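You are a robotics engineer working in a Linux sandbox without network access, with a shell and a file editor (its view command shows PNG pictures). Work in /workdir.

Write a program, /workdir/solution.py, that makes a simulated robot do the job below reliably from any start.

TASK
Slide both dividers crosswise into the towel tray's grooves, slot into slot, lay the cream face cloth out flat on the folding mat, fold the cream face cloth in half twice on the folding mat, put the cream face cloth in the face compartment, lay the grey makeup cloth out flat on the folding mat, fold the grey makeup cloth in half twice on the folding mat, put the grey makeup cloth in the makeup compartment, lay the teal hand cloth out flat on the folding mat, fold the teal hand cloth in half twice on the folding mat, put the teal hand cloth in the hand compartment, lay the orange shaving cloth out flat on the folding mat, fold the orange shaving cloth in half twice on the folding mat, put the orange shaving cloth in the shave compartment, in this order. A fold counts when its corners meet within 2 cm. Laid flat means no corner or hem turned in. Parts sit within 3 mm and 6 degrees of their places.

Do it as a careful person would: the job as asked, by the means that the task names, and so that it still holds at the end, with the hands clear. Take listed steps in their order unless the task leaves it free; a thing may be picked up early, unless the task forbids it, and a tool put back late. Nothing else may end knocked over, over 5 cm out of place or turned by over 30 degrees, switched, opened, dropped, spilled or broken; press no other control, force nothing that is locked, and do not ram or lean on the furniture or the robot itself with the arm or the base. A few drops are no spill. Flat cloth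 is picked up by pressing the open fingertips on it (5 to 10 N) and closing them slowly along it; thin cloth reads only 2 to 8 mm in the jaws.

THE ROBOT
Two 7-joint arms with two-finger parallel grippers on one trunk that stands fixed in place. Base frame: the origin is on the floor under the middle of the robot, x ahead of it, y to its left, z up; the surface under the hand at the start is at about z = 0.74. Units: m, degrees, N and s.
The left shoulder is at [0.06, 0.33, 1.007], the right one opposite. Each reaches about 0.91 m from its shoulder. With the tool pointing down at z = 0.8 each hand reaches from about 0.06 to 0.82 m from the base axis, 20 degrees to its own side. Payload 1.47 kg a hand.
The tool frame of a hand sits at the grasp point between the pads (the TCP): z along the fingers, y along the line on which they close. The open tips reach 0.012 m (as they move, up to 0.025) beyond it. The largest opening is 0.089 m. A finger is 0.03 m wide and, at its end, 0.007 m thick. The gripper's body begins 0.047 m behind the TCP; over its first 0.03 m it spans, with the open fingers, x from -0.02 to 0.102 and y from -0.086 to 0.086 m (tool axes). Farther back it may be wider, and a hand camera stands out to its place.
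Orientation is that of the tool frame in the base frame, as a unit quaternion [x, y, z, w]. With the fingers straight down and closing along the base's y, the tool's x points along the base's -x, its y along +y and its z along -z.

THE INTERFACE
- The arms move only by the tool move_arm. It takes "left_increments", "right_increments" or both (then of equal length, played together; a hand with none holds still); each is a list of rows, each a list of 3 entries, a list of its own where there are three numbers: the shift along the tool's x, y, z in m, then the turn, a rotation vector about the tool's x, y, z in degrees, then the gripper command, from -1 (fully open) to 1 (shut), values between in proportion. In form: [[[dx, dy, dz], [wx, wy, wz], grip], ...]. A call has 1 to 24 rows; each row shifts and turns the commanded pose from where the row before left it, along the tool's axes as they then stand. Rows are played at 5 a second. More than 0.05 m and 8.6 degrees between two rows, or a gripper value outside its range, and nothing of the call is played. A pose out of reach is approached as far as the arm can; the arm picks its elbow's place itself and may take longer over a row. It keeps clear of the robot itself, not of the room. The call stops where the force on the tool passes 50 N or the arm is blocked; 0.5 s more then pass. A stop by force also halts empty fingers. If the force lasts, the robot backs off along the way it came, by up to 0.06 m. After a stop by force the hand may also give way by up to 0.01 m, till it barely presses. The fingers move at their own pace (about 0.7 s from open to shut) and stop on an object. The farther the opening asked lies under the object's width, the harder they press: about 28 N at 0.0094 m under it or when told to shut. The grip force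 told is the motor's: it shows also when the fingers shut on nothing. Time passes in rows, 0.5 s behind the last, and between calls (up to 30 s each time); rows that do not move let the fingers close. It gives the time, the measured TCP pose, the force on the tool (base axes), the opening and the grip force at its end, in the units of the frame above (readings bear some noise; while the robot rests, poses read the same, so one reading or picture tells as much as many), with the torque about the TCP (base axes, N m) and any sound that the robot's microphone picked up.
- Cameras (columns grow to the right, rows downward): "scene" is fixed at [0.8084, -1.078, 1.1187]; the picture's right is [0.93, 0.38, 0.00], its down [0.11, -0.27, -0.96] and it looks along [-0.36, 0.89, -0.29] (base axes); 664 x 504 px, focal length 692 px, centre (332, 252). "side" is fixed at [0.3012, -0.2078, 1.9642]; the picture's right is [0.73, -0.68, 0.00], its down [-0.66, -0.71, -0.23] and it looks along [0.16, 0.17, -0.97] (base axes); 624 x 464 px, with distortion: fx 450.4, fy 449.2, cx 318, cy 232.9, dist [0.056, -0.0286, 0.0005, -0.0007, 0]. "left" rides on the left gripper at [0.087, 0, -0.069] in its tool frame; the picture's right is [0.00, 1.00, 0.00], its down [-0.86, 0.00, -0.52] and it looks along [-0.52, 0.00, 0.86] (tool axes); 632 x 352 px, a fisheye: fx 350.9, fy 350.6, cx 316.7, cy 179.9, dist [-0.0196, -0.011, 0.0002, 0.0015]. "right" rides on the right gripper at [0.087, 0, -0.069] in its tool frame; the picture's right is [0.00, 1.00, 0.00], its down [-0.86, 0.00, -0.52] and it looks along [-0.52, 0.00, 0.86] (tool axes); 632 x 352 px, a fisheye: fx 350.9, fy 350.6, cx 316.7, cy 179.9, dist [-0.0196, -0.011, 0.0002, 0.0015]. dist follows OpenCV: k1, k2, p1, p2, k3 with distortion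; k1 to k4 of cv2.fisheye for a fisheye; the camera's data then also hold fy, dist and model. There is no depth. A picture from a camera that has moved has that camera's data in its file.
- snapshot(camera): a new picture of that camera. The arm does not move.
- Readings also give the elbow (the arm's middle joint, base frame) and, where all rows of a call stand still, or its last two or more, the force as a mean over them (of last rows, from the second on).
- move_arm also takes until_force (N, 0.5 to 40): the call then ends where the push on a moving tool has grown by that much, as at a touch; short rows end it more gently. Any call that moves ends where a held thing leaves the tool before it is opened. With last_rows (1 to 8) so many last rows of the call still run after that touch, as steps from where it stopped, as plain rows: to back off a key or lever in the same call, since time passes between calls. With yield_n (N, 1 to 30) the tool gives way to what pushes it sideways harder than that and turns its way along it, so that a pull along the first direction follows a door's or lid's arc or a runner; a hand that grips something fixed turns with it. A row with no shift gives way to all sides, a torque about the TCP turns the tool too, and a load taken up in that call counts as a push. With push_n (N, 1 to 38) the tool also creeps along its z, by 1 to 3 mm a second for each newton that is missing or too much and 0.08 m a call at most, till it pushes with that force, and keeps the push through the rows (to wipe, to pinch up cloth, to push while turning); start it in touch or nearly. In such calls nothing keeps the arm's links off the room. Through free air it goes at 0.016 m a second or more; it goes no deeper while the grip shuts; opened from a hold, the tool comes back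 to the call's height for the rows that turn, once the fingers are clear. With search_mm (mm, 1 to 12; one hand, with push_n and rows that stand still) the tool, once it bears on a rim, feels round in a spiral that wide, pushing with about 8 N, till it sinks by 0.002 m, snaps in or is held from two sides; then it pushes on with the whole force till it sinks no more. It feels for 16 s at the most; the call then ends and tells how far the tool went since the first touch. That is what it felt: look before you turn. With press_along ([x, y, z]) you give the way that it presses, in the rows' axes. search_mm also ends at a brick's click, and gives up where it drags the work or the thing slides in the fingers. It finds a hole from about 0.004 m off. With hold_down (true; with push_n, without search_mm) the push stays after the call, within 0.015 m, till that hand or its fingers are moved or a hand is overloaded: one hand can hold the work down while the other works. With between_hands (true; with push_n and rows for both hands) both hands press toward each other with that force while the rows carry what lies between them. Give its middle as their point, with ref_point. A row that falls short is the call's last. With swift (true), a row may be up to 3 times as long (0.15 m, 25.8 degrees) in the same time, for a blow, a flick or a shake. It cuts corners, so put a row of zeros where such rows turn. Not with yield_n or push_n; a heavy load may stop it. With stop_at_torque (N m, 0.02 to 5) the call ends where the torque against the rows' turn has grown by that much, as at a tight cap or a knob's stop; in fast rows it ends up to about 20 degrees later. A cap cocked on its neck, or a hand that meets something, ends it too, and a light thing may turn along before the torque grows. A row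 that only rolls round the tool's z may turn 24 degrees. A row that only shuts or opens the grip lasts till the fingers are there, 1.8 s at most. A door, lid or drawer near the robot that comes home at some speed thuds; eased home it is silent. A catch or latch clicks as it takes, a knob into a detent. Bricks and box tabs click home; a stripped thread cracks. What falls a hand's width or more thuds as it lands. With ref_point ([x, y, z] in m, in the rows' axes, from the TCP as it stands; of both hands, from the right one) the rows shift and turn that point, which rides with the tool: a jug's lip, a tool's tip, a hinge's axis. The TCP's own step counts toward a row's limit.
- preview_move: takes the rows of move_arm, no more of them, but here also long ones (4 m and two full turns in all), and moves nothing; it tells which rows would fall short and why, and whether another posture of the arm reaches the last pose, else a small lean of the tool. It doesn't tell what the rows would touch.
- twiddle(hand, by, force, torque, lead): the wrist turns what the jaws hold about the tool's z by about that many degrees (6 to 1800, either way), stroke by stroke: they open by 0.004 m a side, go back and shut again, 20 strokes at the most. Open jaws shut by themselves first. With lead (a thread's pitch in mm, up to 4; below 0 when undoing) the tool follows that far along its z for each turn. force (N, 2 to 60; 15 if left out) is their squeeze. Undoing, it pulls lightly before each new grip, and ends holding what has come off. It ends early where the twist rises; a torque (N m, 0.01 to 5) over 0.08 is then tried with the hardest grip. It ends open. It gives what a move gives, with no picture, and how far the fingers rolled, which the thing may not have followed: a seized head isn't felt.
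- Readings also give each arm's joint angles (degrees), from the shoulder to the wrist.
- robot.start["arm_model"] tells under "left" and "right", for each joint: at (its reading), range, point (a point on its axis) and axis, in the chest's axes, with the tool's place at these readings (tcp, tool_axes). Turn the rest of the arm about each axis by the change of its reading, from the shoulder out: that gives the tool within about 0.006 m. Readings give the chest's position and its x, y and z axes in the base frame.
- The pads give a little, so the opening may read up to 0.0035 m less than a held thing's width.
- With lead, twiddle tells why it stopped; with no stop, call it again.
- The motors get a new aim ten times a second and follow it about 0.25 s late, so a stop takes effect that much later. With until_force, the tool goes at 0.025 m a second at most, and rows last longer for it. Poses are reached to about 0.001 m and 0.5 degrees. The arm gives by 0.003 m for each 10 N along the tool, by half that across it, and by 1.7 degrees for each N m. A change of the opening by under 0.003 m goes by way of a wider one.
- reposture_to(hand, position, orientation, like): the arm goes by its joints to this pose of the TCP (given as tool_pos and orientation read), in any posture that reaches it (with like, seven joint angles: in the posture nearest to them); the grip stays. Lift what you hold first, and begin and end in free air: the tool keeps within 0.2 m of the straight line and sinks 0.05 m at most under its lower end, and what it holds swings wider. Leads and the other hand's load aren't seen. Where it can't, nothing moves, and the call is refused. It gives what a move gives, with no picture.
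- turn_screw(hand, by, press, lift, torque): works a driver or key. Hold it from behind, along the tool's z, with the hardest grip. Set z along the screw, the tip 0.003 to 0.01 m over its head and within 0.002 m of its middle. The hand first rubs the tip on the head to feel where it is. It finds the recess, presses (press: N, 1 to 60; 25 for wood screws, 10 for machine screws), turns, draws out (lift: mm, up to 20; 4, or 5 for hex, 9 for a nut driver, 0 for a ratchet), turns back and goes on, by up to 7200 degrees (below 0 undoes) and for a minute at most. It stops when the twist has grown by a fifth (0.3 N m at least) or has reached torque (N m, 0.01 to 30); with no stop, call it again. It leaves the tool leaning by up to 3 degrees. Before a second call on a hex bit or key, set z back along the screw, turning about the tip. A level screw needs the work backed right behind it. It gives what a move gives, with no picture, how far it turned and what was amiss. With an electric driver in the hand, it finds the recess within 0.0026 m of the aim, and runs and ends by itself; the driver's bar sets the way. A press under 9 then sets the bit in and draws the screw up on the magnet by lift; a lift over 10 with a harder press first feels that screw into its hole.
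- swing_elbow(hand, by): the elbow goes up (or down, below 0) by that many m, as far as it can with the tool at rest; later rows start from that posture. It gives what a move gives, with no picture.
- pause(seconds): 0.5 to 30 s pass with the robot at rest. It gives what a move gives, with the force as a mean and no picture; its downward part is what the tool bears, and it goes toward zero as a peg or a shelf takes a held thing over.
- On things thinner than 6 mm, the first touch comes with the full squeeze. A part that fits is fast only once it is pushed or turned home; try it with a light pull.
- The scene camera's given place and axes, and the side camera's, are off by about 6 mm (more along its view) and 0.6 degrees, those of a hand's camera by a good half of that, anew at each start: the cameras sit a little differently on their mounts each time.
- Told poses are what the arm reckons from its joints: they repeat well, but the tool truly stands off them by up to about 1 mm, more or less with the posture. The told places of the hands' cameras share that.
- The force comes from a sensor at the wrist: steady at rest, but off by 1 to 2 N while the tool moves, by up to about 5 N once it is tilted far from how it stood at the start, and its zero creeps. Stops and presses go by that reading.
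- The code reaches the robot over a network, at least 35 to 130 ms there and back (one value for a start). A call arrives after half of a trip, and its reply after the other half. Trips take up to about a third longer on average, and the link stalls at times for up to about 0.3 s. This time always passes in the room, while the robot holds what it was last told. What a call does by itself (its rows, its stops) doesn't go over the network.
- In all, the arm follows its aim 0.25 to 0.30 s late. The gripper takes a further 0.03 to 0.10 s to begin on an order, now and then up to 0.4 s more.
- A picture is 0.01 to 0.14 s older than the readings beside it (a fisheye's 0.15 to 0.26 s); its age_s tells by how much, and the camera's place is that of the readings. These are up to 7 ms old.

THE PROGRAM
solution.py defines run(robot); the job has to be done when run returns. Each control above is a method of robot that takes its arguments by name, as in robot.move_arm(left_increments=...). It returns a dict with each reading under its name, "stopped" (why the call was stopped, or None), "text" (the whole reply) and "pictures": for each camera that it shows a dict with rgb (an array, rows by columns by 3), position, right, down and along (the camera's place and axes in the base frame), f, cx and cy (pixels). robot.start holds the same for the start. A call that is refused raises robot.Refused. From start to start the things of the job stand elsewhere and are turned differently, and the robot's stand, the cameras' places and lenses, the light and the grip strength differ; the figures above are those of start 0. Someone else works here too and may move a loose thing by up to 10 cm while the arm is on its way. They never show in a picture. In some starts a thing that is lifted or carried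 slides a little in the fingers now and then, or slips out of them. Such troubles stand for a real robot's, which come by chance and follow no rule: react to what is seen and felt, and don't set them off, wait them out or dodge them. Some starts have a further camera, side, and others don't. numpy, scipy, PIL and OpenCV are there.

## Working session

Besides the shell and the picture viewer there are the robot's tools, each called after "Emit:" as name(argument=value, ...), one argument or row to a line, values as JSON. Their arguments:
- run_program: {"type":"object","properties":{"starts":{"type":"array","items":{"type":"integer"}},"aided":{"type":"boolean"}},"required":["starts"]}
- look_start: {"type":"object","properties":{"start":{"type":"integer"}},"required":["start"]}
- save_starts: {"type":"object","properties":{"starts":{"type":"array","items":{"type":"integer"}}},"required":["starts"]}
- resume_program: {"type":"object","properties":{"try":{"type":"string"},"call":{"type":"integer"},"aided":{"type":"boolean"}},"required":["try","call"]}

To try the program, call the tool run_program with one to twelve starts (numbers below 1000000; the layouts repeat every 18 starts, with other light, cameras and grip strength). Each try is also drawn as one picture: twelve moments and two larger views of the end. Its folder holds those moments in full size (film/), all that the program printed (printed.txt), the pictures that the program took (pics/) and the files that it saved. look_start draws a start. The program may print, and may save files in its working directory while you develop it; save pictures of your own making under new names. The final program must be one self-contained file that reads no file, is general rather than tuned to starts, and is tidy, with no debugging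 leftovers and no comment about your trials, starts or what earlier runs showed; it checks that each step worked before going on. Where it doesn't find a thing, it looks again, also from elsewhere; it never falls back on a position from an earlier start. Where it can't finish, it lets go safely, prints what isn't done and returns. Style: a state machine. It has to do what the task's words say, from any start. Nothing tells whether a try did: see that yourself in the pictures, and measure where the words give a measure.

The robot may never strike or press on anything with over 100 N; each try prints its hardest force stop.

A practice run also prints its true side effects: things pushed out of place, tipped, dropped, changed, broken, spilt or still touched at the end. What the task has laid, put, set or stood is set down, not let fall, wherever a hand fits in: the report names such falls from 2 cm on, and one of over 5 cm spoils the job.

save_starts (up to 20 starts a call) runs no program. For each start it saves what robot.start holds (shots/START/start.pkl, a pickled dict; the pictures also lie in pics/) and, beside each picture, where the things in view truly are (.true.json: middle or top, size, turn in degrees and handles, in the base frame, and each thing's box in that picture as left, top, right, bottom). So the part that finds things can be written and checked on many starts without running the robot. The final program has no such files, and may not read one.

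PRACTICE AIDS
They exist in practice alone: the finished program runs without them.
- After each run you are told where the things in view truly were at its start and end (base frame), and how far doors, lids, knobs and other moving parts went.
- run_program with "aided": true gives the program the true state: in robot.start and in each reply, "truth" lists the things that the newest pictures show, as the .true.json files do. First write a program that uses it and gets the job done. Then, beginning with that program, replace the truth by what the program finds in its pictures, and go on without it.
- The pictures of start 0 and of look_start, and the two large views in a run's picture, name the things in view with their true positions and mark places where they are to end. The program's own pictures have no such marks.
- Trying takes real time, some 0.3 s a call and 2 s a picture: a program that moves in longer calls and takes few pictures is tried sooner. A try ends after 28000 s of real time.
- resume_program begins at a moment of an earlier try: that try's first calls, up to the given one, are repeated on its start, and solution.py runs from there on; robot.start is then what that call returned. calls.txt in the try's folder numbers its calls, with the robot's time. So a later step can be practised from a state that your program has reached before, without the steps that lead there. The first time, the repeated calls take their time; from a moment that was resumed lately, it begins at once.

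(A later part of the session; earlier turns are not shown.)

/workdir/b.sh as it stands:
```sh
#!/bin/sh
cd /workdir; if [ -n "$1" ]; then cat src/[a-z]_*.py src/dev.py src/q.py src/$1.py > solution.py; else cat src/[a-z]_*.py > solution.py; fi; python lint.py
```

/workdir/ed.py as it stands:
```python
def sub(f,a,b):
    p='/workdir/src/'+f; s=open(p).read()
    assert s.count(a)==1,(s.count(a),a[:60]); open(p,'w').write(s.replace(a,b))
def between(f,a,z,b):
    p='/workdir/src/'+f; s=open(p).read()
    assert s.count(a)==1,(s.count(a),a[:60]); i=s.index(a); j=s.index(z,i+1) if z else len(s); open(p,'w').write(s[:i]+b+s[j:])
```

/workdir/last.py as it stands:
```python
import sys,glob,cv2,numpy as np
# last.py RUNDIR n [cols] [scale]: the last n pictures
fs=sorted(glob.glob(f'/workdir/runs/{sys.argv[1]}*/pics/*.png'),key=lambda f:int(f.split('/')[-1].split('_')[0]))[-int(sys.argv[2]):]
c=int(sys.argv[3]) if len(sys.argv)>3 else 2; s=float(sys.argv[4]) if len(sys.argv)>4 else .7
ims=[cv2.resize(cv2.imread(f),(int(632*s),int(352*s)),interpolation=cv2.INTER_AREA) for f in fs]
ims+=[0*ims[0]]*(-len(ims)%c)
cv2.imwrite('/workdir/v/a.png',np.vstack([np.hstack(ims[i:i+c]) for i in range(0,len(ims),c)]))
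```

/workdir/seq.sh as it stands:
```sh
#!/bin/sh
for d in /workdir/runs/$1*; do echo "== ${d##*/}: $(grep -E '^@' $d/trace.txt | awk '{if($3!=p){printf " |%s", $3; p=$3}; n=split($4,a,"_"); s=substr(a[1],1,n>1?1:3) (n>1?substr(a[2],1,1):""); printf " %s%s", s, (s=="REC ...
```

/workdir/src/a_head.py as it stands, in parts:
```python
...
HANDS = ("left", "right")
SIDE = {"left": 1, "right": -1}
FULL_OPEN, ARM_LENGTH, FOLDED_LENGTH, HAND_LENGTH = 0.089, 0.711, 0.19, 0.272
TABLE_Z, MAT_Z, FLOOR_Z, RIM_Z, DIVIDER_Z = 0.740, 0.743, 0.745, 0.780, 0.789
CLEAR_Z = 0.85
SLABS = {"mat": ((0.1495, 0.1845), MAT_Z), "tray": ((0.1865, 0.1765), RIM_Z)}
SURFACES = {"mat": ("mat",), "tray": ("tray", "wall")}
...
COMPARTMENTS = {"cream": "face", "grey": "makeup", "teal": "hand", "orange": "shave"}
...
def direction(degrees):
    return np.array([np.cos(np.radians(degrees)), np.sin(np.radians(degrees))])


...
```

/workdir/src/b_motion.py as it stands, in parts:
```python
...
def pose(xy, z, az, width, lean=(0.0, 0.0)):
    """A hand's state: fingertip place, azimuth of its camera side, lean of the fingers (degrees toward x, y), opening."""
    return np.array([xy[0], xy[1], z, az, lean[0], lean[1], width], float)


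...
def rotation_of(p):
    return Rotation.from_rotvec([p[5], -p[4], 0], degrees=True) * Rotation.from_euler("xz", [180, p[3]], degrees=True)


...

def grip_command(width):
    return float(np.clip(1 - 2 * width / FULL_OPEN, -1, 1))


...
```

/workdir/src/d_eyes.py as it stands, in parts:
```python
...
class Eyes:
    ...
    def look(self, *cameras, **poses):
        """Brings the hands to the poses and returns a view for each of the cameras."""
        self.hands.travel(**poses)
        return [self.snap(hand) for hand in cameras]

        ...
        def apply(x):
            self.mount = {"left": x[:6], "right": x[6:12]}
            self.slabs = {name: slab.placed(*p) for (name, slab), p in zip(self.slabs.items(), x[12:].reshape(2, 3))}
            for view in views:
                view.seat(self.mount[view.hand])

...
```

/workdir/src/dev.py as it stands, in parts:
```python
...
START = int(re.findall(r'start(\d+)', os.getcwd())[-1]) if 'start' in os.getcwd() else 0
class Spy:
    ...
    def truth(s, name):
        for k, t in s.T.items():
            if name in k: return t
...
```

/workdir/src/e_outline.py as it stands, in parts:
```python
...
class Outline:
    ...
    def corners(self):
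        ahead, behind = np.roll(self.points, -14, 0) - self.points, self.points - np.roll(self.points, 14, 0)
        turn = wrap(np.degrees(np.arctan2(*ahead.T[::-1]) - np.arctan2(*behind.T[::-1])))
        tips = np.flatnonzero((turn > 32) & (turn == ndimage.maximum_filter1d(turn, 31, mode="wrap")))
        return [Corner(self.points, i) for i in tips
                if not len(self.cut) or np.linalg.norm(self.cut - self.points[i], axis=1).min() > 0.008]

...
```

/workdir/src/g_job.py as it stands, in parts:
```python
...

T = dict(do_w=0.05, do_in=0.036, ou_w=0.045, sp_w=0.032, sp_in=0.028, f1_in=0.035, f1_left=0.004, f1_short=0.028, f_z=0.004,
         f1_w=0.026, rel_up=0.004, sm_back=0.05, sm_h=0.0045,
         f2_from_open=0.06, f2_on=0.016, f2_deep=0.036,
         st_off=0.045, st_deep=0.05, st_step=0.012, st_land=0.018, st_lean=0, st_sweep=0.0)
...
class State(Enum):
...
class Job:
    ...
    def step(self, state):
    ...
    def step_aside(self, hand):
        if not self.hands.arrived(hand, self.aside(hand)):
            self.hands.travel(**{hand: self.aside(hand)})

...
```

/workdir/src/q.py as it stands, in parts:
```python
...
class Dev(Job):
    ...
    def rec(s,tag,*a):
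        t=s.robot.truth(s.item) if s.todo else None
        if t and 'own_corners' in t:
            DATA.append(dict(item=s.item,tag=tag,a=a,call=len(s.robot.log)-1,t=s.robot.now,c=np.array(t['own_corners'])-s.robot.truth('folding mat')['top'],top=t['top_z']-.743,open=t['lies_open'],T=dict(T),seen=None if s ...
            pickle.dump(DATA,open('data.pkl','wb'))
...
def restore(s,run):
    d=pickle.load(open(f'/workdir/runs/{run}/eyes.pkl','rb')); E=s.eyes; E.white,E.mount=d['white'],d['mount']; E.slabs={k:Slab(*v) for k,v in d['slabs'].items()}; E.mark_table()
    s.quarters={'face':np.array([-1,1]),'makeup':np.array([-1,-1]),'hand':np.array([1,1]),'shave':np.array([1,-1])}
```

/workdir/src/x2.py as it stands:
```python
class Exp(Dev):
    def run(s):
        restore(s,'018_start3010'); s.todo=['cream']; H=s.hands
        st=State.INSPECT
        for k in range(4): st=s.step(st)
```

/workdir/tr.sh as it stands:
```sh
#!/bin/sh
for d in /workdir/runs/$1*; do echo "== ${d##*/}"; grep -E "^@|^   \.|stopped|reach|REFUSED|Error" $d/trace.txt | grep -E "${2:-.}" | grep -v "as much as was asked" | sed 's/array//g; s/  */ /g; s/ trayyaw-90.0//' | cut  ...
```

```bash
cd /workdir
python - <<'E'
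from ed import *
sub('g_job.py','f1_left=0.004, f1_short=0.028','f1_left=0.006, f1_short=0.026')
sub('g_job.py','f2_on=0.016, f2_deep=0.036','f2_on=0.013, f2_deep=0.03')
sub('b_motion.py','''def grip_command(width):''','''def camera_pose(xy, z, az, lean=0.0):
    """The pose of the open hand that brings its camera to a place."""
    p = pose(xy, z, az, FULL_OPEN, lean * direction(az))
    return p - np.r_[rotation_of(p).apply(CAMERA_FROM_TIPS), 0, 0, 0, 0]


def grip_command(width):''')
sub('a_head.py','CLEAR_Z = 0.85','CLEAR_Z = 0.85\nCAMERA_FROM_TIPS = (0.087, 0.0, -0.081)')
E
cat > src/x3.py <<'E'
VAR=dict(f2_deep=(.03,.033),st_off=(.04,.055),st_deep=(.046,.052),sm_h=(.0045,.007))
class Exp(Dev):
    LIMIT=1100; SNAP=('free','f1','f2','laid')
    def tune(s):
        k=(START%6)*4+list(COMPARTMENTS).index(s.item); r=np.random.default_rng(5)
        for n,v in VAR.items(): T[n]=v[r.permutation(24)[k]%len(v)]
    def close(s,tag,hand,floor):
        c=np.array(s.robot.truth(s.item)['own_corners'])[:,:2].mean(0)
        for n,o,h,l in (('A',0,.27,12),('B',.04,.18,0),('C',.08,.18,0)):
            s.eyes.look(hand,**{hand:camera_pose(c+(-o,o),floor+h,90,l)}); s.rec(tag+n)
    def fold_again(s):
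        s.eyes.look(*HANDS,**{h:camera_pose(s.corners[i]+(-.04,.04*SIDE[h]),MAT_Z+.18,90*SIDE[h]) for h,i in (('left',1),('right',2))}); s.rec('oB')
        return super().fold_again()
    def stow(s):
        s.step_aside('right'); s.close('m','left',MAT_Z)
        return super().stow()
    def next_item(s):
        if s.item in COMPARTMENTS: s.close('t','right',FLOOR_Z)
        return super().next_item()
E
./b.sh x3
```

```text
built ok 1479 lines
```

```bash
cd /workdir && ls runs | tail -3 && tail -20 solution.py && ls STOP 2>/dev/null
```

```text
025_start3116
025_start3117
026_start3010
    s.quarters={'face':np.array([-1,1]),'makeup':np.array([-1,-1]),'hand':np.array([1,1]),'shave':np.array([1,-1])}
VAR=dict(f2_deep=(.03,.033),st_off=(.04,.055),st_deep=(.046,.052),sm_h=(.0045,.007))
class Exp(Dev):
    LIMIT=1100; SNAP=('free','f1','f2','laid')
    def tune(s):
        k=(START%6)*4+list(COMPARTMENTS).index(s.item); r=np.random.default_rng(5)
        for n,v in VAR.items(): T[n]=v[r.permutation(24)[k]%len(v)]
    def close(s,tag,hand,floor):
        c=np.array(s.robot.truth(s.item)['own_corners'])[:,:2].mean(0)
        for n,o,h,l in (('A',0,.27,12),('B',.04,.18,0),('C',.08,.18,0)):
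            s.eyes.look(hand,**{hand:camera_pose(c+(-o,o),floor+h,90,l)}); s.rec(tag+n)
    def fold_again(s):
        s.eyes.look(*HANDS,**{h:camera_pose(s.corners[i]+(-.04,.04*SIDE[h]),MAT_Z+.18,90*SIDE[h]) for h,i in (('left',1),('right',2))}); s.rec('oB')
        return super().fold_again()
    def stow(s):
        s.step_aside('right'); s.close('m','left',MAT_Z)
        return super().stow()
    def next_item(s):
        if s.item in COMPARTMENTS: s.close('t','right',FLOOR_Z)
        return super().next_item()
```

```bash
cd /workdir && (cat src/x3.py; cat <<'E'
    def run(s):
        restore(s,'018_start3010'); s.todo=['cream']; H=s.hands
        st=State.INSPECT
        for k in range(4): st=s.step(st)
E
) > src/x2.py && ./b.sh x2
```

```text
built ok 1483 lines
```

Emit:
resume_program(
  try="018_start3010",
  call=88,
  aided=true,
)

```text
start 3010: the program ran to its end; ended at 250 s after 49 calls; force stops 0; side effects: none; picture: runs/027_start3010/film.png
truly, at the start (base frame, m): short tray divider middle [0.645, -0.42, 0.766], turned -90.0 degrees; long tray divider middle [0.685, -0.42, 0.766], turned -90.0 degrees; cream face cloth middle [0.323, 0.295, 0.76], its own corners [[0.255, 0.229, 0.743], [0.34, 0.251, 0.743], [0.408, 0.245, 0.746], [0.283, 0.416, 0.748]], 37% lying open; folding mat top [0.365, 0.0, 0.743], turned -90.0 degrees; face compartment top [0.339, -0.305, 0.745], turned -90.0 degrees; grey makeup cloth middle [0.625, 0.327, 0.76], its own corners [[0.678, 0.252, 0.743], [0.662, 0.342, 0.743], [0.661, 0.418, 0.743], [0.51, 0.281, 0.748]], 36% lying open; makeup compartment top [0.339, -0.476, 0.745], turned -90.0 degrees; teal hand cloth middle [0.622, 0.113, 0.758], its own corners [[0.626, 0.202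, 0.749], [0.677, 0.11, 0.743], [0.49, 0.065, 0.746], [0.702, 0.032, 0.745]], 37% lying open; hand compartment top [0.52, -0.305, 0.745], turned -90.0 degrees; orange shaving cloth middle [0.596, -0.111, 0.759], its own corners [[0.535, -0.031, 0.743], [0.551, -0.126, 0.743], [0.55, -0.201, 0.745], [0.722, -0.068, 0.749]], 39% lying open; shave compartment top [0.52, -0.476, 0.745], turned -90.0 degrees; bamboo towel tray middle [0.43, -0.39, 0.76], turned -90.0 degrees
truly, at the end (base frame, m): short tray divider middle [0.438, -0.395, 0.767], turned -90.0 degrees; long tray divider middle [0.438, -0.394, 0.767], turned 0.0 degrees; cream face cloth middle [0.35, -0.318, 0.759], its own corners [[0.285, -0.26, 0.763], [0.297, -0.249, 0.749], [0.292, -0.271, 0.753], [0.298, -0.262, 0.75]], 27% lying open; folding mat top [0.365, 0.0, 0.743], turned -90.0 degrees; face compartment top [0.346, -0.31, 0.745], turned -90.0 degrees; grey makeup cloth middle [0.625, 0.327, 0.76], its own corners [[0.678, 0.252, 0.743], [0.662, 0.342, 0.743], [0.661, 0.418, 0.743], [0.51, 0.281, 0.748]], 36% lying open; makeup compartment top [0.347, -0.481, 0.745], turned -90.0 degrees; teal hand cloth middle [0.622, 0.113, 0.758], its own corners [[0.626, 0.202, 0.749], [0.677, 0.11, 0.743], [0.49, 0.065, 0.746], [0.702, 0.032, 0.745]], 37% lying open; hand compartment top [0.527, -0.309, 0.745], turned -90.0 degrees; orange shaving cloth middle [0.596, -0.111, 0.759], its own corners [[0.535, -0.031, 0.743], [0.551, -0.126, 0.743], [0.55, -0.201, 0.745], [0.722, -0.068, 0.749]], 39% lying open; shave compartment top [0.528, -0.48, 0.745], turned -90.0 degrees; bamboo towel tray middle [0.437, -0.395, 0.76], turned -90.0 degrees
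wall 328 began 19:48:37
```

```bash
cd /workdir && ./tr.sh 027; python last.py 027 20 4 0.7
```

```text
== 027_start3010
 . rect [[0.116, 0.127], [-0.139, 0.127], [-0.135, -0.128], [0.121, -0.123]] [0.255 0.255 0.256 0.25 ] 0.0038 0.0652 | 
@3 t=169 cream INSPECT -> FOLD_ONCE [[-134,-128,5],[119,-127,12],[120,125,9],[-137,129,5]] open1.0 top12 d[252,253,257,257,359,362]
 . pinch 0.0071 0.0071 | [[-134,-128,5],[121,-123,9],[109,118,10],[-136,129,5]] open0.98 top17 d[241,245,255,257,346,360]
 . held | [[-134,-128,5],[-82,-99,38],[-100,126,14],[-137,129,6]] open0.51 top38 d[38,68,227,237,256,257]
 . free | [[-134,-128,4],[-126,-126,10],[-136,129,12],[-137,129,4]] open0.52 top22 d[8,10,255,255,257,257]
 . f1 | [[-134,-128,4],[-126,-126,10],[-135,130,11],[-137,129,5]] open0.52 top21 d[6,10,255,256,257,258]
 . rect [[-0.014, 0.127], [-0.14, 0.13], [-0.135, -0.128], [-0.007, -0.124]] [0.126 0.258 0.127 0.251] 0.005 0.0326 | 
@13 t=187 cream FOLD_ONCE -> FOLD_AGAIN [[-134,-128,4],[-126,-126,10],[-135,130,11],[-137,129,5]] open0.52 top21 d[6,10,255,256,257,258]
 . scoop 0.0076 | [[-126,-128,3],[-123,-110,32],[-135,130,11],[-137,129,5]] open0.5 top32 d[6,34,241,241,257,258]
 . held | [[-127,88,40],[-126,126,46],[-135,130,12],[-137,129,5]] open0.24 top49 d[7,35,38,43,51,55]
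 . free | [[-139,135,22],[-129,148,16],[-135,130,10],[-137,129,4]] open0.28 top37 d[6,14,17,19,20,24]
 . f2 | [[-139,133,21],[-129,147,15],[-135,130,10],[-137,129,4]] open0.28 top37 d[6,12,18,18,19,23]
 . rect [[-0.01, 0.135], [-0.142, 0.147], [-0.149, 0.011], [-0.012, 0.016]] [0.132 0.137 0.137 0.119] 0.0111 0.0173 | 
@26 t=214 cream FOLD_AGAIN -> STOW [[-139,133,21],[-129,147,15],[-135,130,10],[-137,129,4]] open0.28 top37 d[6,12,18,18,19,23]
 . scoop 0.0124 | [[-135,120,43],[-127,131,21],[-134,126,19],[-134,127,9]] open0.24 top43 d[9,10,14,25,26,35]
 . hang | [[-75,-367,209],[-67,-340,196],[-75,-351,190],[-76,-343,177]] open0.11 top211 d[15,15,21,25,31,40]
 . held | [[-72,-303,47],[-65,-276,32],[-73,-282,27],[-71,-271,15]] open0.21 top52 d[11,16,19,29,32,45]
 . laid | [[-80,-260,20],[-68,-249,6],[-73,-271,10],[-67,-262,7]] open0.27 top37 d[11,13,16,18,21,23]
@49 t=250 cream STOW -> REVIEW [[-80,-260,20],[-68,-249,6],[-73,-271,10],[-67,-262,7]] open0.27 top37 d[11,13,16,18,21,23]
```

View /workdir/v/a.png

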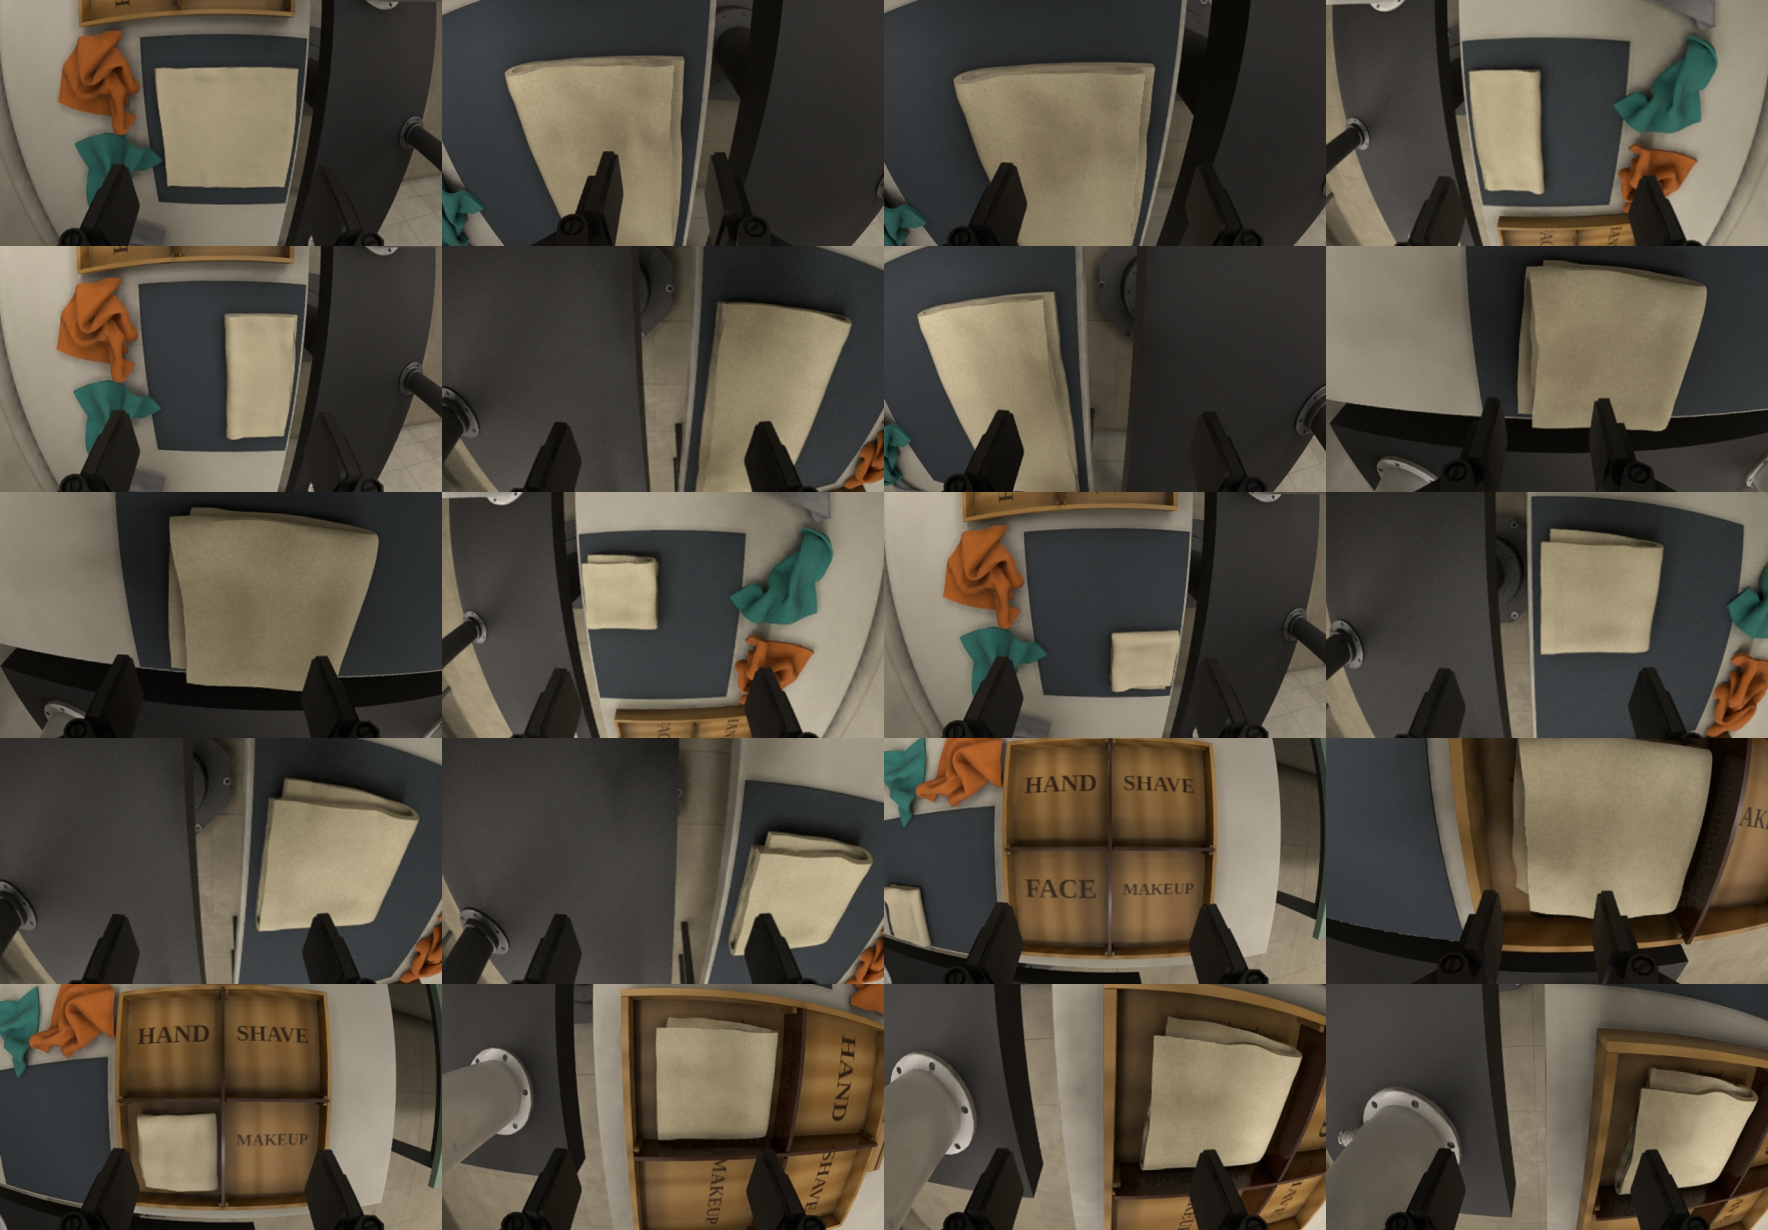

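```bash
cd /workdir && python - <<'E'
from ed import *
sub('g_job.py','f1_left=0.006, f1_short=0.026','f1_left=0.007, f1_short=0.024')
sub('g_job.py','f2_on=0.013','f2_on=0.012')
E
sed -i "s/SNAP=('free','f1','f2','laid')/SNAP=('f1','f2')/" src/x3.py; ./b.sh x3
```

```text
built ok 1479 lines
```

Emit:
run_program(
  starts=[3118,3119,3120,3121,3122,3123],
  aided=true,
)

```text
start 3118: the program ran to its end; ended at 987 s after 489 calls; force stops 0; side effects: none; picture: runs/028_start3118/film.png
truly, at the start (base frame, m): short tray divider middle [0.645, -0.42, 0.766], turned -90.0 degrees; long tray divider middle [0.685, -0.42, 0.766], turned -90.0 degrees; cream face cloth middle [0.323, 0.295, 0.76], its own corners [[0.255, 0.229, 0.743], [0.34, 0.251, 0.743], [0.408, 0.245, 0.746], [0.283, 0.416, 0.748]], 37% lying open; folding mat top [0.365, 0.0, 0.743], turned -90.0 degrees; face compartment top [0.339, -0.305, 0.745], turned -90.0 degrees; grey makeup cloth middle [0.625, 0.327, 0.76], its own corners [[0.678, 0.252, 0.743], [0.662, 0.342, 0.743], [0.661, 0.418, 0.743], [0.51, 0.281, 0.748]], 36% lying open; makeup compartment top [0.339, -0.476, 0.745], turned -90.0 degrees; teal hand cloth middle [0.622, 0.113, 0.758], its own corners [[0.626, 0.202, 0.749], [0.677, 0.11, 0.743], [0.49, 0.065, 0.746], [0.702, 0.032, 0.745]], 37% lying open; hand compartment top [0.52, -0.305, 0.745], turned -90.0 degrees; orange shaving cloth middle [0.596, -0.111, 0.759], its own corners [[0.535, -0.031, 0.743], [0.551, -0.126, 0.743], [0.55, -0.201, 0.745], [0.722, -0.068, 0.749]], 39% lying open; shave compartment top [0.52, -0.476, 0.745], turned -90.0 degrees; bamboo towel tray middle [0.43, -0.39, 0.76], turned -90.0 degrees
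truly, at the end (base frame, m): short tray divider middle [0.438, -0.395, 0.767], turned -90.0 degrees; long tray divider middle [0.439, -0.395, 0.767], turned 0.0 degrees; cream face cloth middle [0.347, -0.32, 0.758], its own corners [[0.293, -0.256, 0.753], [0.284, -0.264, 0.748], [0.281, -0.271, 0.767], [0.29, -0.252, 0.759]], 26% lying open; folding mat top [0.365, 0.0, 0.743], turned -90.0 degrees; face compartment top [0.347, -0.31, 0.745], turned -90.0 degrees; grey makeup cloth middle [0.347, -0.491, 0.759], its own corners [[0.291, -0.438, 0.782], [0.291, -0.42, 0.774], [0.292, -0.43, 0.767], [0.263, -0.475, 0.752]], 28% lying open; makeup compartment top [0.348, -0.481, 0.745], turned -90.0 degrees; teal hand cloth middle [0.525, -0.318, 0.757], its own corners [[0.471, -0.25, 0.752], [0.47, -0.258, 0.748], [0.468, -0.268, 0.77], [0.469, -0.249, 0.759]], 27% lying open; hand compartment top [0.528, -0.309, 0.745], turned -90.0 degrees; orange shaving cloth middle [0.454, 0.022, 0.754], its own corners [[0.47, -0.165, 0.76], [0.37, 0.069, 0.748], [0.468, 0.188, 0.745], [0.357, 0.05, 0.752]], 41% lying open; shave compartment top [0.529, -0.48, 0.745], turned -90.0 degrees; bamboo towel tray middle [0.438, -0.395, 0.76], turned -90.0 degrees
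Not done: orange - dev loops
wall 3236 began 19:56:20

start 3119: the program ran to its end; ended at 867 s after 431 calls; force stops 0; side effects: none; picture: runs/028_start3119/film.png
truly, at the start (base frame, m): short tray divider middle [0.695, -0.37, 0.766], turned -90.0 degrees; long tray divider middle [0.735, -0.37, 0.766], turned -90.0 degrees; cream face cloth middle [0.388, 0.357, 0.761], its own corners [[0.304, 0.298, 0.748], [0.405, 0.318, 0.743], [0.485, 0.331, 0.745], [0.327, 0.467, 0.749]], 35% lying open; folding mat top [0.415, 0.05, 0.743], turned -90.0 degrees; face compartment top [0.389, -0.255, 0.745], turned -90.0 degrees; grey makeup cloth middle [0.701, 0.392, 0.759], its own corners [[0.749, 0.306, 0.744], [0.752, 0.401, 0.743], [0.768, 0.47, 0.744], [0.569, 0.381, 0.748]], 39% lying open; makeup compartment top [0.389, -0.426, 0.745], turned -90.0 degrees; teal hand cloth middle [0.672, 0.163, 0.758], its own corners [[0.676, 0.252, 0.749], [0.727, 0.16, 0.743], [0.54, 0.115, 0.746], [0.752, 0.082, 0.745]], 37% lying open; hand compartment top [0.57, -0.255, 0.745], turned -90.0 degrees; orange shaving cloth middle [0.646, -0.061, 0.759], its own corners [[0.585, 0.019, 0.743], [0.601, -0.076, 0.743], [0.6, -0.151, 0.745], [0.772, -0.018, 0.749]], 39% lying open; shave compartment top [0.57, -0.426, 0.745], turned -90.0 degrees; bamboo towel tray middle [0.48, -0.34, 0.76], turned -90.0 degrees
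truly, at the end (base frame, m): short tray divider middle [0.488, -0.346, 0.767], turned -90.0 degrees; long tray divider middle [0.488, -0.346, 0.767], turned 0.0 degrees; cream face cloth middle [0.402, -0.266, 0.758], its own corners [[0.336, -0.216, 0.776], [0.341, -0.201, 0.76], [0.344, -0.21, 0.753], [0.34, -0.213, 0.748]], 27% lying open; folding mat top [0.415, 0.05, 0.743], turned -90.0 degrees; face compartment top [0.397, -0.261, 0.745], turned -90.0 degrees; grey makeup cloth middle [0.395, -0.441, 0.76], its own corners [[0.342, -0.377, 0.781], [0.34, -0.379, 0.773], [0.312, -0.401, 0.75], [0.348, -0.39, 0.783]], 29% lying open; makeup compartment top [0.397, -0.432, 0.745], turned -90.0 degrees; teal hand cloth middle [0.572, -0.27, 0.758], its own corners [[0.514, -0.211, 0.753], [0.521, -0.201, 0.752], [0.517, -0.213, 0.772], [0.512, -0.216, 0.748]], 27% lying open; hand compartment top [0.578, -0.26, 0.745], turned -90.0 degrees; orange shaving cloth middle [0.465, 0.039, 0.749], its own corners [[0.483, -0.138, 0.746], [0.326, 0.066, 0.748], [0.53, 0.217, 0.762], [0.381, 0.013, 0.746]], 62% lying open; shave compartment top [0.578, -0.431, 0.745], turned -90.0 degrees; bamboo towel tray middle [0.487, -0.346, 0.76], turned -90.0 degrees
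Not done: orange - dev loops
wall 2860 began 19:56:28

start 3120: the program ran to its end; ended at 944 s after 471 calls; force stops 0; side effects: none; picture: runs/028_start3120/film.png
truly, at the start (base frame, m): short tray divider middle [0.695, -0.37, 0.766], turned -90.0 degrees; long tray divider middle [0.735, -0.37, 0.766], turned -90.0 degrees; cream face cloth middle [0.379, 0.375, 0.76], its own corners [[0.305, 0.316, 0.743], [0.398, 0.337, 0.742], [0.469, 0.337, 0.747], [0.328, 0.493, 0.747]], 37% lying open; folding mat top [0.415, 0.05, 0.743], turned -90.0 degrees; face compartment top [0.389, -0.255, 0.745], turned -90.0 degrees; grey makeup cloth middle [0.667, 0.405, 0.758], its own corners [[0.722, 0.332, 0.743], [0.743, 0.43, 0.744], [0.726, 0.495, 0.743], [0.543, 0.369, 0.748]], 40% lying open; makeup compartment top [0.389, -0.426, 0.745], turned -90.0 degrees; teal hand cloth middle [0.699, 0.193, 0.763], its own corners [[0.702, 0.278, 0.745], [0.76, 0.186, 0.747], [0.577, 0.157, 0.743], [0.696, 0.222, 0.784]], 25% lying open; hand compartment top [0.57, -0.255, 0.745], turned -90.0 degrees; orange shaving cloth middle [0.68, -0.044, 0.759], its own corners [[0.616, 0.023, 0.745], [0.635, -0.066, 0.743], [0.637, -0.133, 0.744], [0.798, 0.009, 0.747]], 36% lying open; shave compartment top [0.57, -0.426, 0.745], turned -90.0 degrees; bamboo towel tray middle [0.48, -0.34, 0.76], turned -90.0 degrees
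truly, at the end (base frame, m): short tray divider middle [0.482, -0.348, 0.767], turned -90.0 degrees; long tray divider middle [0.483, -0.348, 0.767], turned 0.0 degrees; cream face cloth middle [0.389, -0.265, 0.762], its own corners [[0.333, -0.207, 0.749], [0.335, -0.197, 0.755], [0.343, -0.21, 0.776], [0.352, -0.213, 0.748]], 24% lying open; folding mat top [0.415, 0.05, 0.743], turned -90.0 degrees; face compartment top [0.391, -0.263, 0.745], turned -90.0 degrees; grey makeup cloth middle [0.39, -0.441, 0.758], its own corners [[0.333, -0.383, 0.765], [0.337, -0.368, 0.756], [0.335, -0.376, 0.748], [0.337, -0.389, 0.748]], 27% lying open; makeup compartment top [0.391, -0.434, 0.745], turned -90.0 degrees; teal hand cloth middle [0.578, -0.257, 0.759], its own corners [[0.522, -0.192, 0.76], [0.52, -0.2, 0.754], [0.521, -0.188, 0.748], [0.515, -0.207, 0.773]], 26% lying open; hand compartment top [0.572, -0.263, 0.745], turned -90.0 degrees; orange shaving cloth middle [0.46, 0.04, 0.749], its own corners [[0.522, 0.216, 0.763], [0.333, 0.069, 0.754], [0.479, -0.139, 0.747], [0.366, 0.011, 0.751]], 57% lying open; shave compartment top [0.572, -0.434, 0.745], turned -90.0 degrees; bamboo towel tray middle [0.482, -0.348, 0.76], turned -90.0 degrees
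Not done: orange - dev loops
wall 3153 began 19:56:33

start 3121: the program ran to its end; ended at 913 s after 453 calls; force stops 0; side effects: none; picture: runs/028_start3121/film.png
truly, at the start (base frame, m): short tray divider middle [0.695, -0.37, 0.766], turned -90.0 degrees; long tray divider middle [0.735, -0.37, 0.766], turned -90.0 degrees; cream face cloth middle [0.386, 0.378, 0.76], its own corners [[0.307, 0.332, 0.743], [0.401, 0.318, 0.744], [0.463, 0.316, 0.743], [0.359, 0.507, 0.749]], 38% lying open; folding mat top [0.415, 0.05, 0.743], turned -90.0 degrees; face compartment top [0.389, -0.255, 0.745], turned -90.0 degrees; grey makeup cloth middle [0.711, 0.396, 0.759], its own corners [[0.75, 0.306, 0.743], [0.752, 0.404, 0.743], [0.771, 0.479, 0.746], [0.582, 0.377, 0.749]], 37% lying open; makeup compartment top [0.389, -0.426, 0.745], turned -90.0 degrees; teal hand cloth middle [0.672, 0.163, 0.758], its own corners [[0.676, 0.252, 0.749], [0.727, 0.16, 0.743], [0.54, 0.115, 0.746], [0.752, 0.082, 0.745]], 37% lying open; hand compartment top [0.57, -0.255, 0.745], turned -90.0 degrees; orange shaving cloth middle [0.646, -0.061, 0.759], its own corners [[0.585, 0.019, 0.743], [0.601, -0.076, 0.743], [0.6, -0.151, 0.745], [0.772, -0.018, 0.749]], 39% lying open; shave compartment top [0.57, -0.426, 0.745], turned -90.0 degrees; bamboo towel tray middle [0.48, -0.34, 0.76], turned -90.0 degrees
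truly, at the end (base frame, m): short tray divider middle [0.486, -0.346, 0.767], turned -90.0 degrees; long tray divider middle [0.486, -0.345, 0.767], turned 0.0 degrees; cream face cloth middle [0.393, -0.268, 0.759], its own corners [[0.338, -0.205, 0.763], [0.336, -0.2, 0.77], [0.336, -0.215, 0.781], [0.335, -0.218, 0.759]], 27% lying open; folding mat top [0.415, 0.05, 0.743], turned -90.0 degrees; face compartment top [0.394, -0.261, 0.745], turned -90.0 degrees; grey makeup cloth middle [0.397, -0.437, 0.758], its own corners [[0.337, -0.379, 0.75], [0.346, -0.371, 0.76], [0.343, -0.372, 0.765], [0.347, -0.38, 0.772]], 27% lying open; makeup compartment top [0.396, -0.432, 0.745], turned -90.0 degrees; teal hand cloth middle [0.57, -0.264, 0.758], its own corners [[0.52, -0.197, 0.755], [0.515, -0.207, 0.771], [0.517, -0.207, 0.748], [0.515, -0.203, 0.752]], 25% lying open; hand compartment top [0.575, -0.26, 0.745], turned -90.0 degrees; orange shaving cloth middle [0.456, 0.036, 0.75], its own corners [[0.379, 0.003, 0.746], [0.526, 0.208, 0.757], [0.318, 0.066, 0.746], [0.472, -0.134, 0.758]], 61% lying open; shave compartment top [0.577, -0.431, 0.745], turned -90.0 degrees; bamboo towel tray middle [0.485, -0.346, 0.76], turned -90.0 degrees
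Not done: orange - dev loops
wall 2974 began 19:56:32

start 3122: the program ran to its end; ended at 912 s after 450 calls; force stops 0; side effects: none; picture: runs/028_start3122/film.png
truly, at the start (base frame, m): short tray divider middle [0.745, -0.37, 0.766], turned -90.0 degrees; long tray divider middle [0.785, -0.37, 0.766], turned -90.0 degrees; cream face cloth middle [0.424, 0.329, 0.76], its own corners [[0.344, 0.283, 0.743], [0.433, 0.289, 0.743], [0.507, 0.273, 0.743], [0.39, 0.455, 0.749]], 38% lying open; folding mat top [0.465, 0.05, 0.743], turned -90.0 degrees; face compartment top [0.439, -0.255, 0.745], turned -90.0 degrees; grey makeup cloth middle [0.754, 0.41, 0.76], its own corners [[0.81, 0.337, 0.743], [0.792, 0.43, 0.742], [0.795, 0.499, 0.746], [0.633, 0.362, 0.749]], 37% lying open; makeup compartment top [0.439, -0.426, 0.745], turned -90.0 degrees; teal hand cloth middle [0.738, 0.182, 0.764], its own corners [[0.815, 0.28, 0.745], [0.811, 0.2, 0.743], [0.629, 0.15, 0.743], [0.691, 0.246, 0.743]], 26% lying open; hand compartment top [0.62, -0.255, 0.745], turned -90.0 degrees; orange shaving cloth middle [0.696, -0.061, 0.759], its own corners [[0.635, 0.019, 0.743], [0.651, -0.076, 0.743], [0.65, -0.151, 0.745], [0.822, -0.018, 0.749]], 39% lying open; shave compartment top [0.62, -0.426, 0.745], turned -90.0 degrees; bamboo towel tray middle [0.53, -0.34, 0.76], turned -90.0 degrees
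truly, at the end (base frame, m): short tray divider middle [0.537, -0.346, 0.767], turned -90.0 degrees; long tray divider middle [0.537, -0.345, 0.767], turned 0.0 degrees; cream face cloth middle [0.445, -0.27, 0.757], its own corners [[0.384, -0.222, 0.766], [0.388, -0.201, 0.76], [0.389, -0.202, 0.753], [0.385, -0.212, 0.749]], 27% lying open; folding mat top [0.465, 0.05, 0.743], turned -90.0 degrees; face compartment top [0.446, -0.26, 0.745], turned -90.0 degrees; grey makeup cloth middle [0.449, -0.436, 0.758], its own corners [[0.398, -0.371, 0.76], [0.393, -0.383, 0.77], [0.392, -0.366, 0.748], [0.389, -0.369, 0.755]], 26% lying open; makeup compartment top [0.446, -0.431, 0.745], turned -90.0 degrees; teal hand cloth middle [0.623, -0.264, 0.758], its own corners [[0.57, -0.191, 0.756], [0.568, -0.2, 0.762], [0.569, -0.212, 0.773], [0.568, -0.194, 0.748]], 26% lying open; hand compartment top [0.627, -0.26, 0.745], turned -90.0 degrees; orange shaving cloth middle [0.624, -0.437, 0.758], its own corners [[0.564, -0.384, 0.773], [0.567, -0.375, 0.748], [0.579, -0.367, 0.752], [0.568, -0.37, 0.758]], 26% lying open; shave compartment top [0.627, -0.431, 0.745], turned -90.0 degrees; bamboo towel tray middle [0.536, -0.346, 0.76], turned -90.0 degrees
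wall 2892 began 19:56:32

start 3123: the program ran to its end; ended at 979 s after 487 calls; force stops 0; side effects: none; picture: runs/028_start3123/film.png
truly, at the start (base frame, m): short tray divider middle [0.695, -0.27, 0.766], turned -90.0 degrees; long tray divider middle [0.735, -0.27, 0.766], turned -90.0 degrees; cream face cloth middle [0.369, 0.462, 0.76], its own corners [[0.299, 0.405, 0.743], [0.392, 0.389, 0.744], [0.458, 0.413, 0.743], [0.321, 0.581, 0.747]], 37% lying open; folding mat top [0.415, 0.15, 0.743], turned -90.0 degrees; face compartment top [0.389, -0.155, 0.745], turned -90.0 degrees; grey makeup cloth middle [0.67, 0.499, 0.76], its own corners [[0.735, 0.417, 0.743], [0.708, 0.519, 0.743], [0.696, 0.594, 0.745], [0.547, 0.455, 0.749]], 35% lying open; makeup compartment top [0.389, -0.326, 0.745], turned -90.0 degrees; teal hand cloth middle [0.693, 0.275, 0.767], its own corners [[0.703, 0.355, 0.744], [0.749, 0.265, 0.743], [0.568, 0.242, 0.744], [0.679, 0.318, 0.791]], 24% lying open; hand compartment top [0.57, -0.155, 0.745], turned -90.0 degrees; orange shaving cloth middle [0.646, 0.039, 0.759], its own corners [[0.585, 0.119, 0.743], [0.601, 0.024, 0.743], [0.6, -0.051, 0.745], [0.772, 0.082, 0.749]], 39% lying open; shave compartment top [0.57, -0.326, 0.745], turned -90.0 degrees; bamboo towel tray middle [0.48, -0.24, 0.76], turned -90.0 degrees
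truly, at the end (base frame, m): short tray divider middle [0.487, -0.247, 0.767], turned -90.0 degrees; long tray divider middle [0.487, -0.247, 0.767], turned 0.0 degrees; cream face cloth middle [0.393, -0.161, 0.758], its own corners [[0.333, -0.109, 0.766], [0.341, -0.093, 0.757], [0.337, -0.107, 0.754], [0.331, -0.095, 0.75]], 26% lying open; folding mat top [0.415, 0.15, 0.743], turned -90.0 degrees; face compartment top [0.395, -0.162, 0.745], turned -90.0 degrees; grey makeup cloth middle [0.393, -0.341, 0.759], its own corners [[0.337, -0.297, 0.772], [0.339, -0.271, 0.767], [0.342, -0.27, 0.753], [0.348, -0.28, 0.752]], 26% lying open; makeup compartment top [0.396, -0.333, 0.745], turned -90.0 degrees; teal hand cloth middle [0.573, -0.166, 0.758], its own corners [[0.514, -0.101, 0.754], [0.514, -0.113, 0.766], [0.521, -0.112, 0.748], [0.513, -0.104, 0.75]], 27% lying open; hand compartment top [0.576, -0.161, 0.745], turned -90.0 degrees; orange shaving cloth middle [0.416, 0.152, 0.746], its own corners [[0.288, 0.023, 0.747], [0.545, 0.024, 0.754], [0.546, 0.278, 0.75], [0.289, 0.282, 0.75]], 100% lying open; shave compartment top [0.577, -0.332, 0.745], turned -90.0 degrees; bamboo towel tray middle [0.486, -0.247, 0.76], turned -90.0 degrees
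Not done: orange - dev loops
wall 3257 began 19:56:34
```

```bash
cd /workdir; ./seq.sh 028; python st.py 028 f2 STOW | cut -c1-150
```

```text
== 028_start3118:  |short SUR TD ID SD |long TD ID SD |cream CM CM FC DO OU INS SPR INS FO REC@100 FC DO OU INS SPR INS SPR INS FO REC@139 FC DO OU INS SPR INS FO FA STO |grey CM FC DO OU INS SPR INS FO FA STO |teal CM FC DO OU INS SPR INS SPR INS SPR INS FO FA STO |orange CM FC DO OU INS SPR INS FO REC@399 FC DO OU INS SPR INS FO REC@430 FC DO REC@437 FC DO OU INS SPR INS FO REC@470 FC DO OU
== 028_start3119:  |short SUR TD ID SD |long TD ID SD |cream CM CM FC DO OU INS SPR INS FO FA STO |grey CM FC DO OU INS SPR INS SPR INS FO FA STO |teal CM FC DO OU INS SPR INS FO FA STO |orange CM FC DO OU INS SPR INS FO REC@323 FC DO OU INS SPR INS FO REC@353 FC DO OU INS SPR INS FO REC@383 FC DO OU INS SPR INS FO REC@413 FC DO OU
== 028_start3120:  |short SUR TD ID SD |long TD ID REC@48 TD ID SD |cream CM FC DO OU INS SPR INS FO REC@101 FC DO OU INS SPR INS FO REC@131 FC DO OU INS SPR INS FO REC@162 FC DO OU INS SPR INS FO FA STO |grey CM FC DO OU INS SPR INS FO FA STO |teal CM FC DO OU INS SPR INS FO FA STO |orange CM FC DO OU INS DO OU INS DO OU INS DO OU INS SPR INS FO REC@453 FC DO OU
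== 028_start3121:  |short SUR TD ID SD |long TD ID SD |cream CM CM FC DO OU INS SPR INS FO FA STO |grey CM FC DO OU INS SPR REC@161 FC DO OU INS SPR INS FO FA STO |teal CM FC DO OU INS SPR INS SPR INS FO FA STO |orange CM FC DO OU INS SPR INS FO REC@343 FC DO OU INS SPR INS FO REC@374 FC DO OU INS SPR INS FO REC@405 FC DO OU INS SPR INS FO REC@435 FC DO OU
== 028_start3122:  |short SUR TD ID SD |long TD ID SD |cream CM FC DO OU INS SPR INS FO FA STO |grey CM FC DO OU INS SPR INS SPR INS FO FA STO |teal CM FC DO REC@222 FC DO REC@227 FC DO OU INS DO OU INS SPR INS FO FA STO |orange CM FC DO OU INS SPR INS FO REC@336 FC DO OU INS SPR INS FO REC@366 FC DO OU INS SPR INS SPR INS FO FA STO |REVIEW ->
== 028_start3123:  |short SUR TD ID RD@35 ID SD |long TD ID SD |cream CM FC DO OU INS SPR INS FO REC@100 FC DO OU INS SPR INS SPR INS SPR INS FO FA STO |grey CM FC DO OU INS SPR INS FO FA STO |teal CM FC DO OU INS SPR INS SPR INS SPR INS SPR INS FO FA STO |orange CM FC DO OU INS SPR INS SPR INS FO REC@399 FC DO OU INS SPR INS FO REC@431 FC DO OU INS SPR INS FO REC@461 FC DO OU INS SPR
{'sm_h': [0.0045, 0.007], 'f2_deep': [0.03, 0.033], 'st_off': [0.04, 0.055], 'st_deep': [0.046, 0.052]}
3118 cr 1110 1:(247,-9,-1)(257,5,5) RECOVER
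3118 cr 1110 1:(248,-17,-1)(253,-4,-9) RECOVER
3118 cr 1110 1:(0,5,8)(4,6,6) f:(0,5)(3,20)(-4,3)=20/25h38 S:(9,8)(5,12)(-3,-4)=18/22h44 
3118 gr 0000 1:(-2,5,6)(-9,7,5) f:(-1,5)(0,23)(1,9)=23/25h37 S:(29,45)(28,55)(28,37)=62/66h39 
3118 te 1110 1:(-3,4,7)(-4,8,11) f:(-3,5)(-6,12)(-5,1)=13/24h44 S:(1,8)(-1,9)(-2,-10)=19/26h44 
3118 or 0010 1:(245,-6,0)(257,4,2) RECOVER
3118 or 0010 1:(256,-16,4)(255,-6,-2) RECOVER
3118 or 0010 1:(250,-5,3)(253,4,3) RECOVER
3119 cr 0111 1:(6,4,5)(2,7,6) f:(6,6)(5,18)(0,4)=19/23h37 S:(4,3)(1,12)(-4,-3)=16/28h41 
3119 gr 0100 1:(0,8,5)(-8,10,5) f:(1,9)(7,20)(11,11)=21/24h32 S:(28,22)(30,24)(36,11)=38/50h41 
3119 te 0001 1:(0,3,10)(-3,3,7) f:(-1,2)(-3,17)(0,4)=17/20h34 S:(2,5)(9,15)(5,3)=17/25h38 
3119 or 1011 1:(254,-2,2)(255,5,2) RECOVER
3119 or 1011 1:(241,-7,4)(258,3,0) RECOVER
3119 or 1011 1:(255,-9,6)(253,-2,1) RECOVER
3119 or 1011 1:(258,-6,2)(253,2,-3) RECOVER
3120 cr 1001 1:(249,-13,2)(254,2,9) RECOVER
3120 cr 1001 1:(248,-10,2)(256,4,6) RECOVER
3120 cr 1001 1:(257,7,3)(241,16,1) RECOVER
3120 cr 1001 1:(-16,3,7)(-20,9,0) f:(-16,3)(-22,9)(-5,-3)=24/25h36 S:(-19,6)(-17,16)(-9,3)=23/30h44 
3120 gr 0110 1:(-3,5,7)(-4,8,1) f:(-4,6)(-4,9)(-5,0)=10/19h41 S:(-2,13)(0,21)(-4,6)=21/22h43 
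3120 te 0111 1:(1,3,10)(3,3,9) f:(1,3)(3,11)(-1,-3)=15/27h35 S:(-1,-12)(1,-4)(-6,-19)=20/32h33 
3120 or 0101 1:(229,-8,12)(249,4,-4) RECOVER
3121 cr 0100 1:(5,6,11)(-5,7,8) f:(4,6)(2,13)(5,2)=13/24h35 S:(3,13)(1,18)(1,3)=18/22h39 
3121 gr 1000 1:(10,9,7)(-9,10,10) f:(11,11)(0,6)(7,-1)=16/22h46 S:(9,8)(6,7)(10,-1)=12/24h48 
3121 te 1101 1:(0,8,10)(-2,8,10) f:(0,8)(3,14)(0,3)=14/19h40 S:(-2,4)(3,10)(-2,0)=11/23h41 
3121 or 0111 1:(253,-3,6)(251,13,1) RECOVER
3121 or 0111 1:(243,-8,2)(258,1,1) RECOVER
3121 or 0111 1:(244,-7,0)(257,1,2) RECOVER
3121 or 0111 1:(256,-10,6)(241,-3,-13) RECOVER
3122 cr 1110 1:(0,4,7)(0,6,4) f:(-1,4)(0,13)(-1,1)=13/19h42 S:(4,10)(3,11)(-1,-10)=21/24h42 
3122 gr 0111 1:(-1,5,12)(-3,10,8) f:(-2,4)(3,4)(0,-10)=14/23h43 S:(-3,-3)(6,-5)(1,-18)=18/28h40 
3122 te 1001 1:(-2,6,10)(-5,7,10) f:(-2,5)(-4,13)(1,6)=14/23h34 S:(2,3)(0,-6)(1,-18)=21/31h35 
3122 or 1000 1:(256,0,1)(248,16,4) RECOVER
3122 or 1000 1:(257,-13,6)(255,-2,-1) RECOVER
3122 or 1000 1:(11,6,10)(1,7,12) f:(10,7)(0,10)(0,1)=12/25h36 S:(12,8)(1,5)(-3,-9)=23/31h37 
3123 cr 1001 1:(256,-24,0)(231,24,13) RECOVER
3123 cr 1001 1:(7,4,6)(1,5,10) f:(6,5)(2,14)(-1,2)=14/19h41 S:(6,-12)(10,2)(2,-14)=18/21h41 
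3123 gr 0010 1:(-3,8,6)(-7,8,8) f:(-2,10)(-5,10)(-5,-14)=24/27h42 S:(-6,10)(-9,9)(-11,-17)=27/33h44 
3123 te 1010 1:(-2,7,9)(-5,7,7) f:(-1,7)(-2,13)(1,7)=13/18h43 S:(-8,8)(-7,11)(-7,-1)=13/19h45 
3123 or 1001 1:(252,-17,-6)(258,-7,4) RECOVER
3123 or 1001 1:(257,-19,5)(226,4,4) RECOVER
3123 or 1001 1:(255,-8,8)(243,1,-1) RECOVER
```

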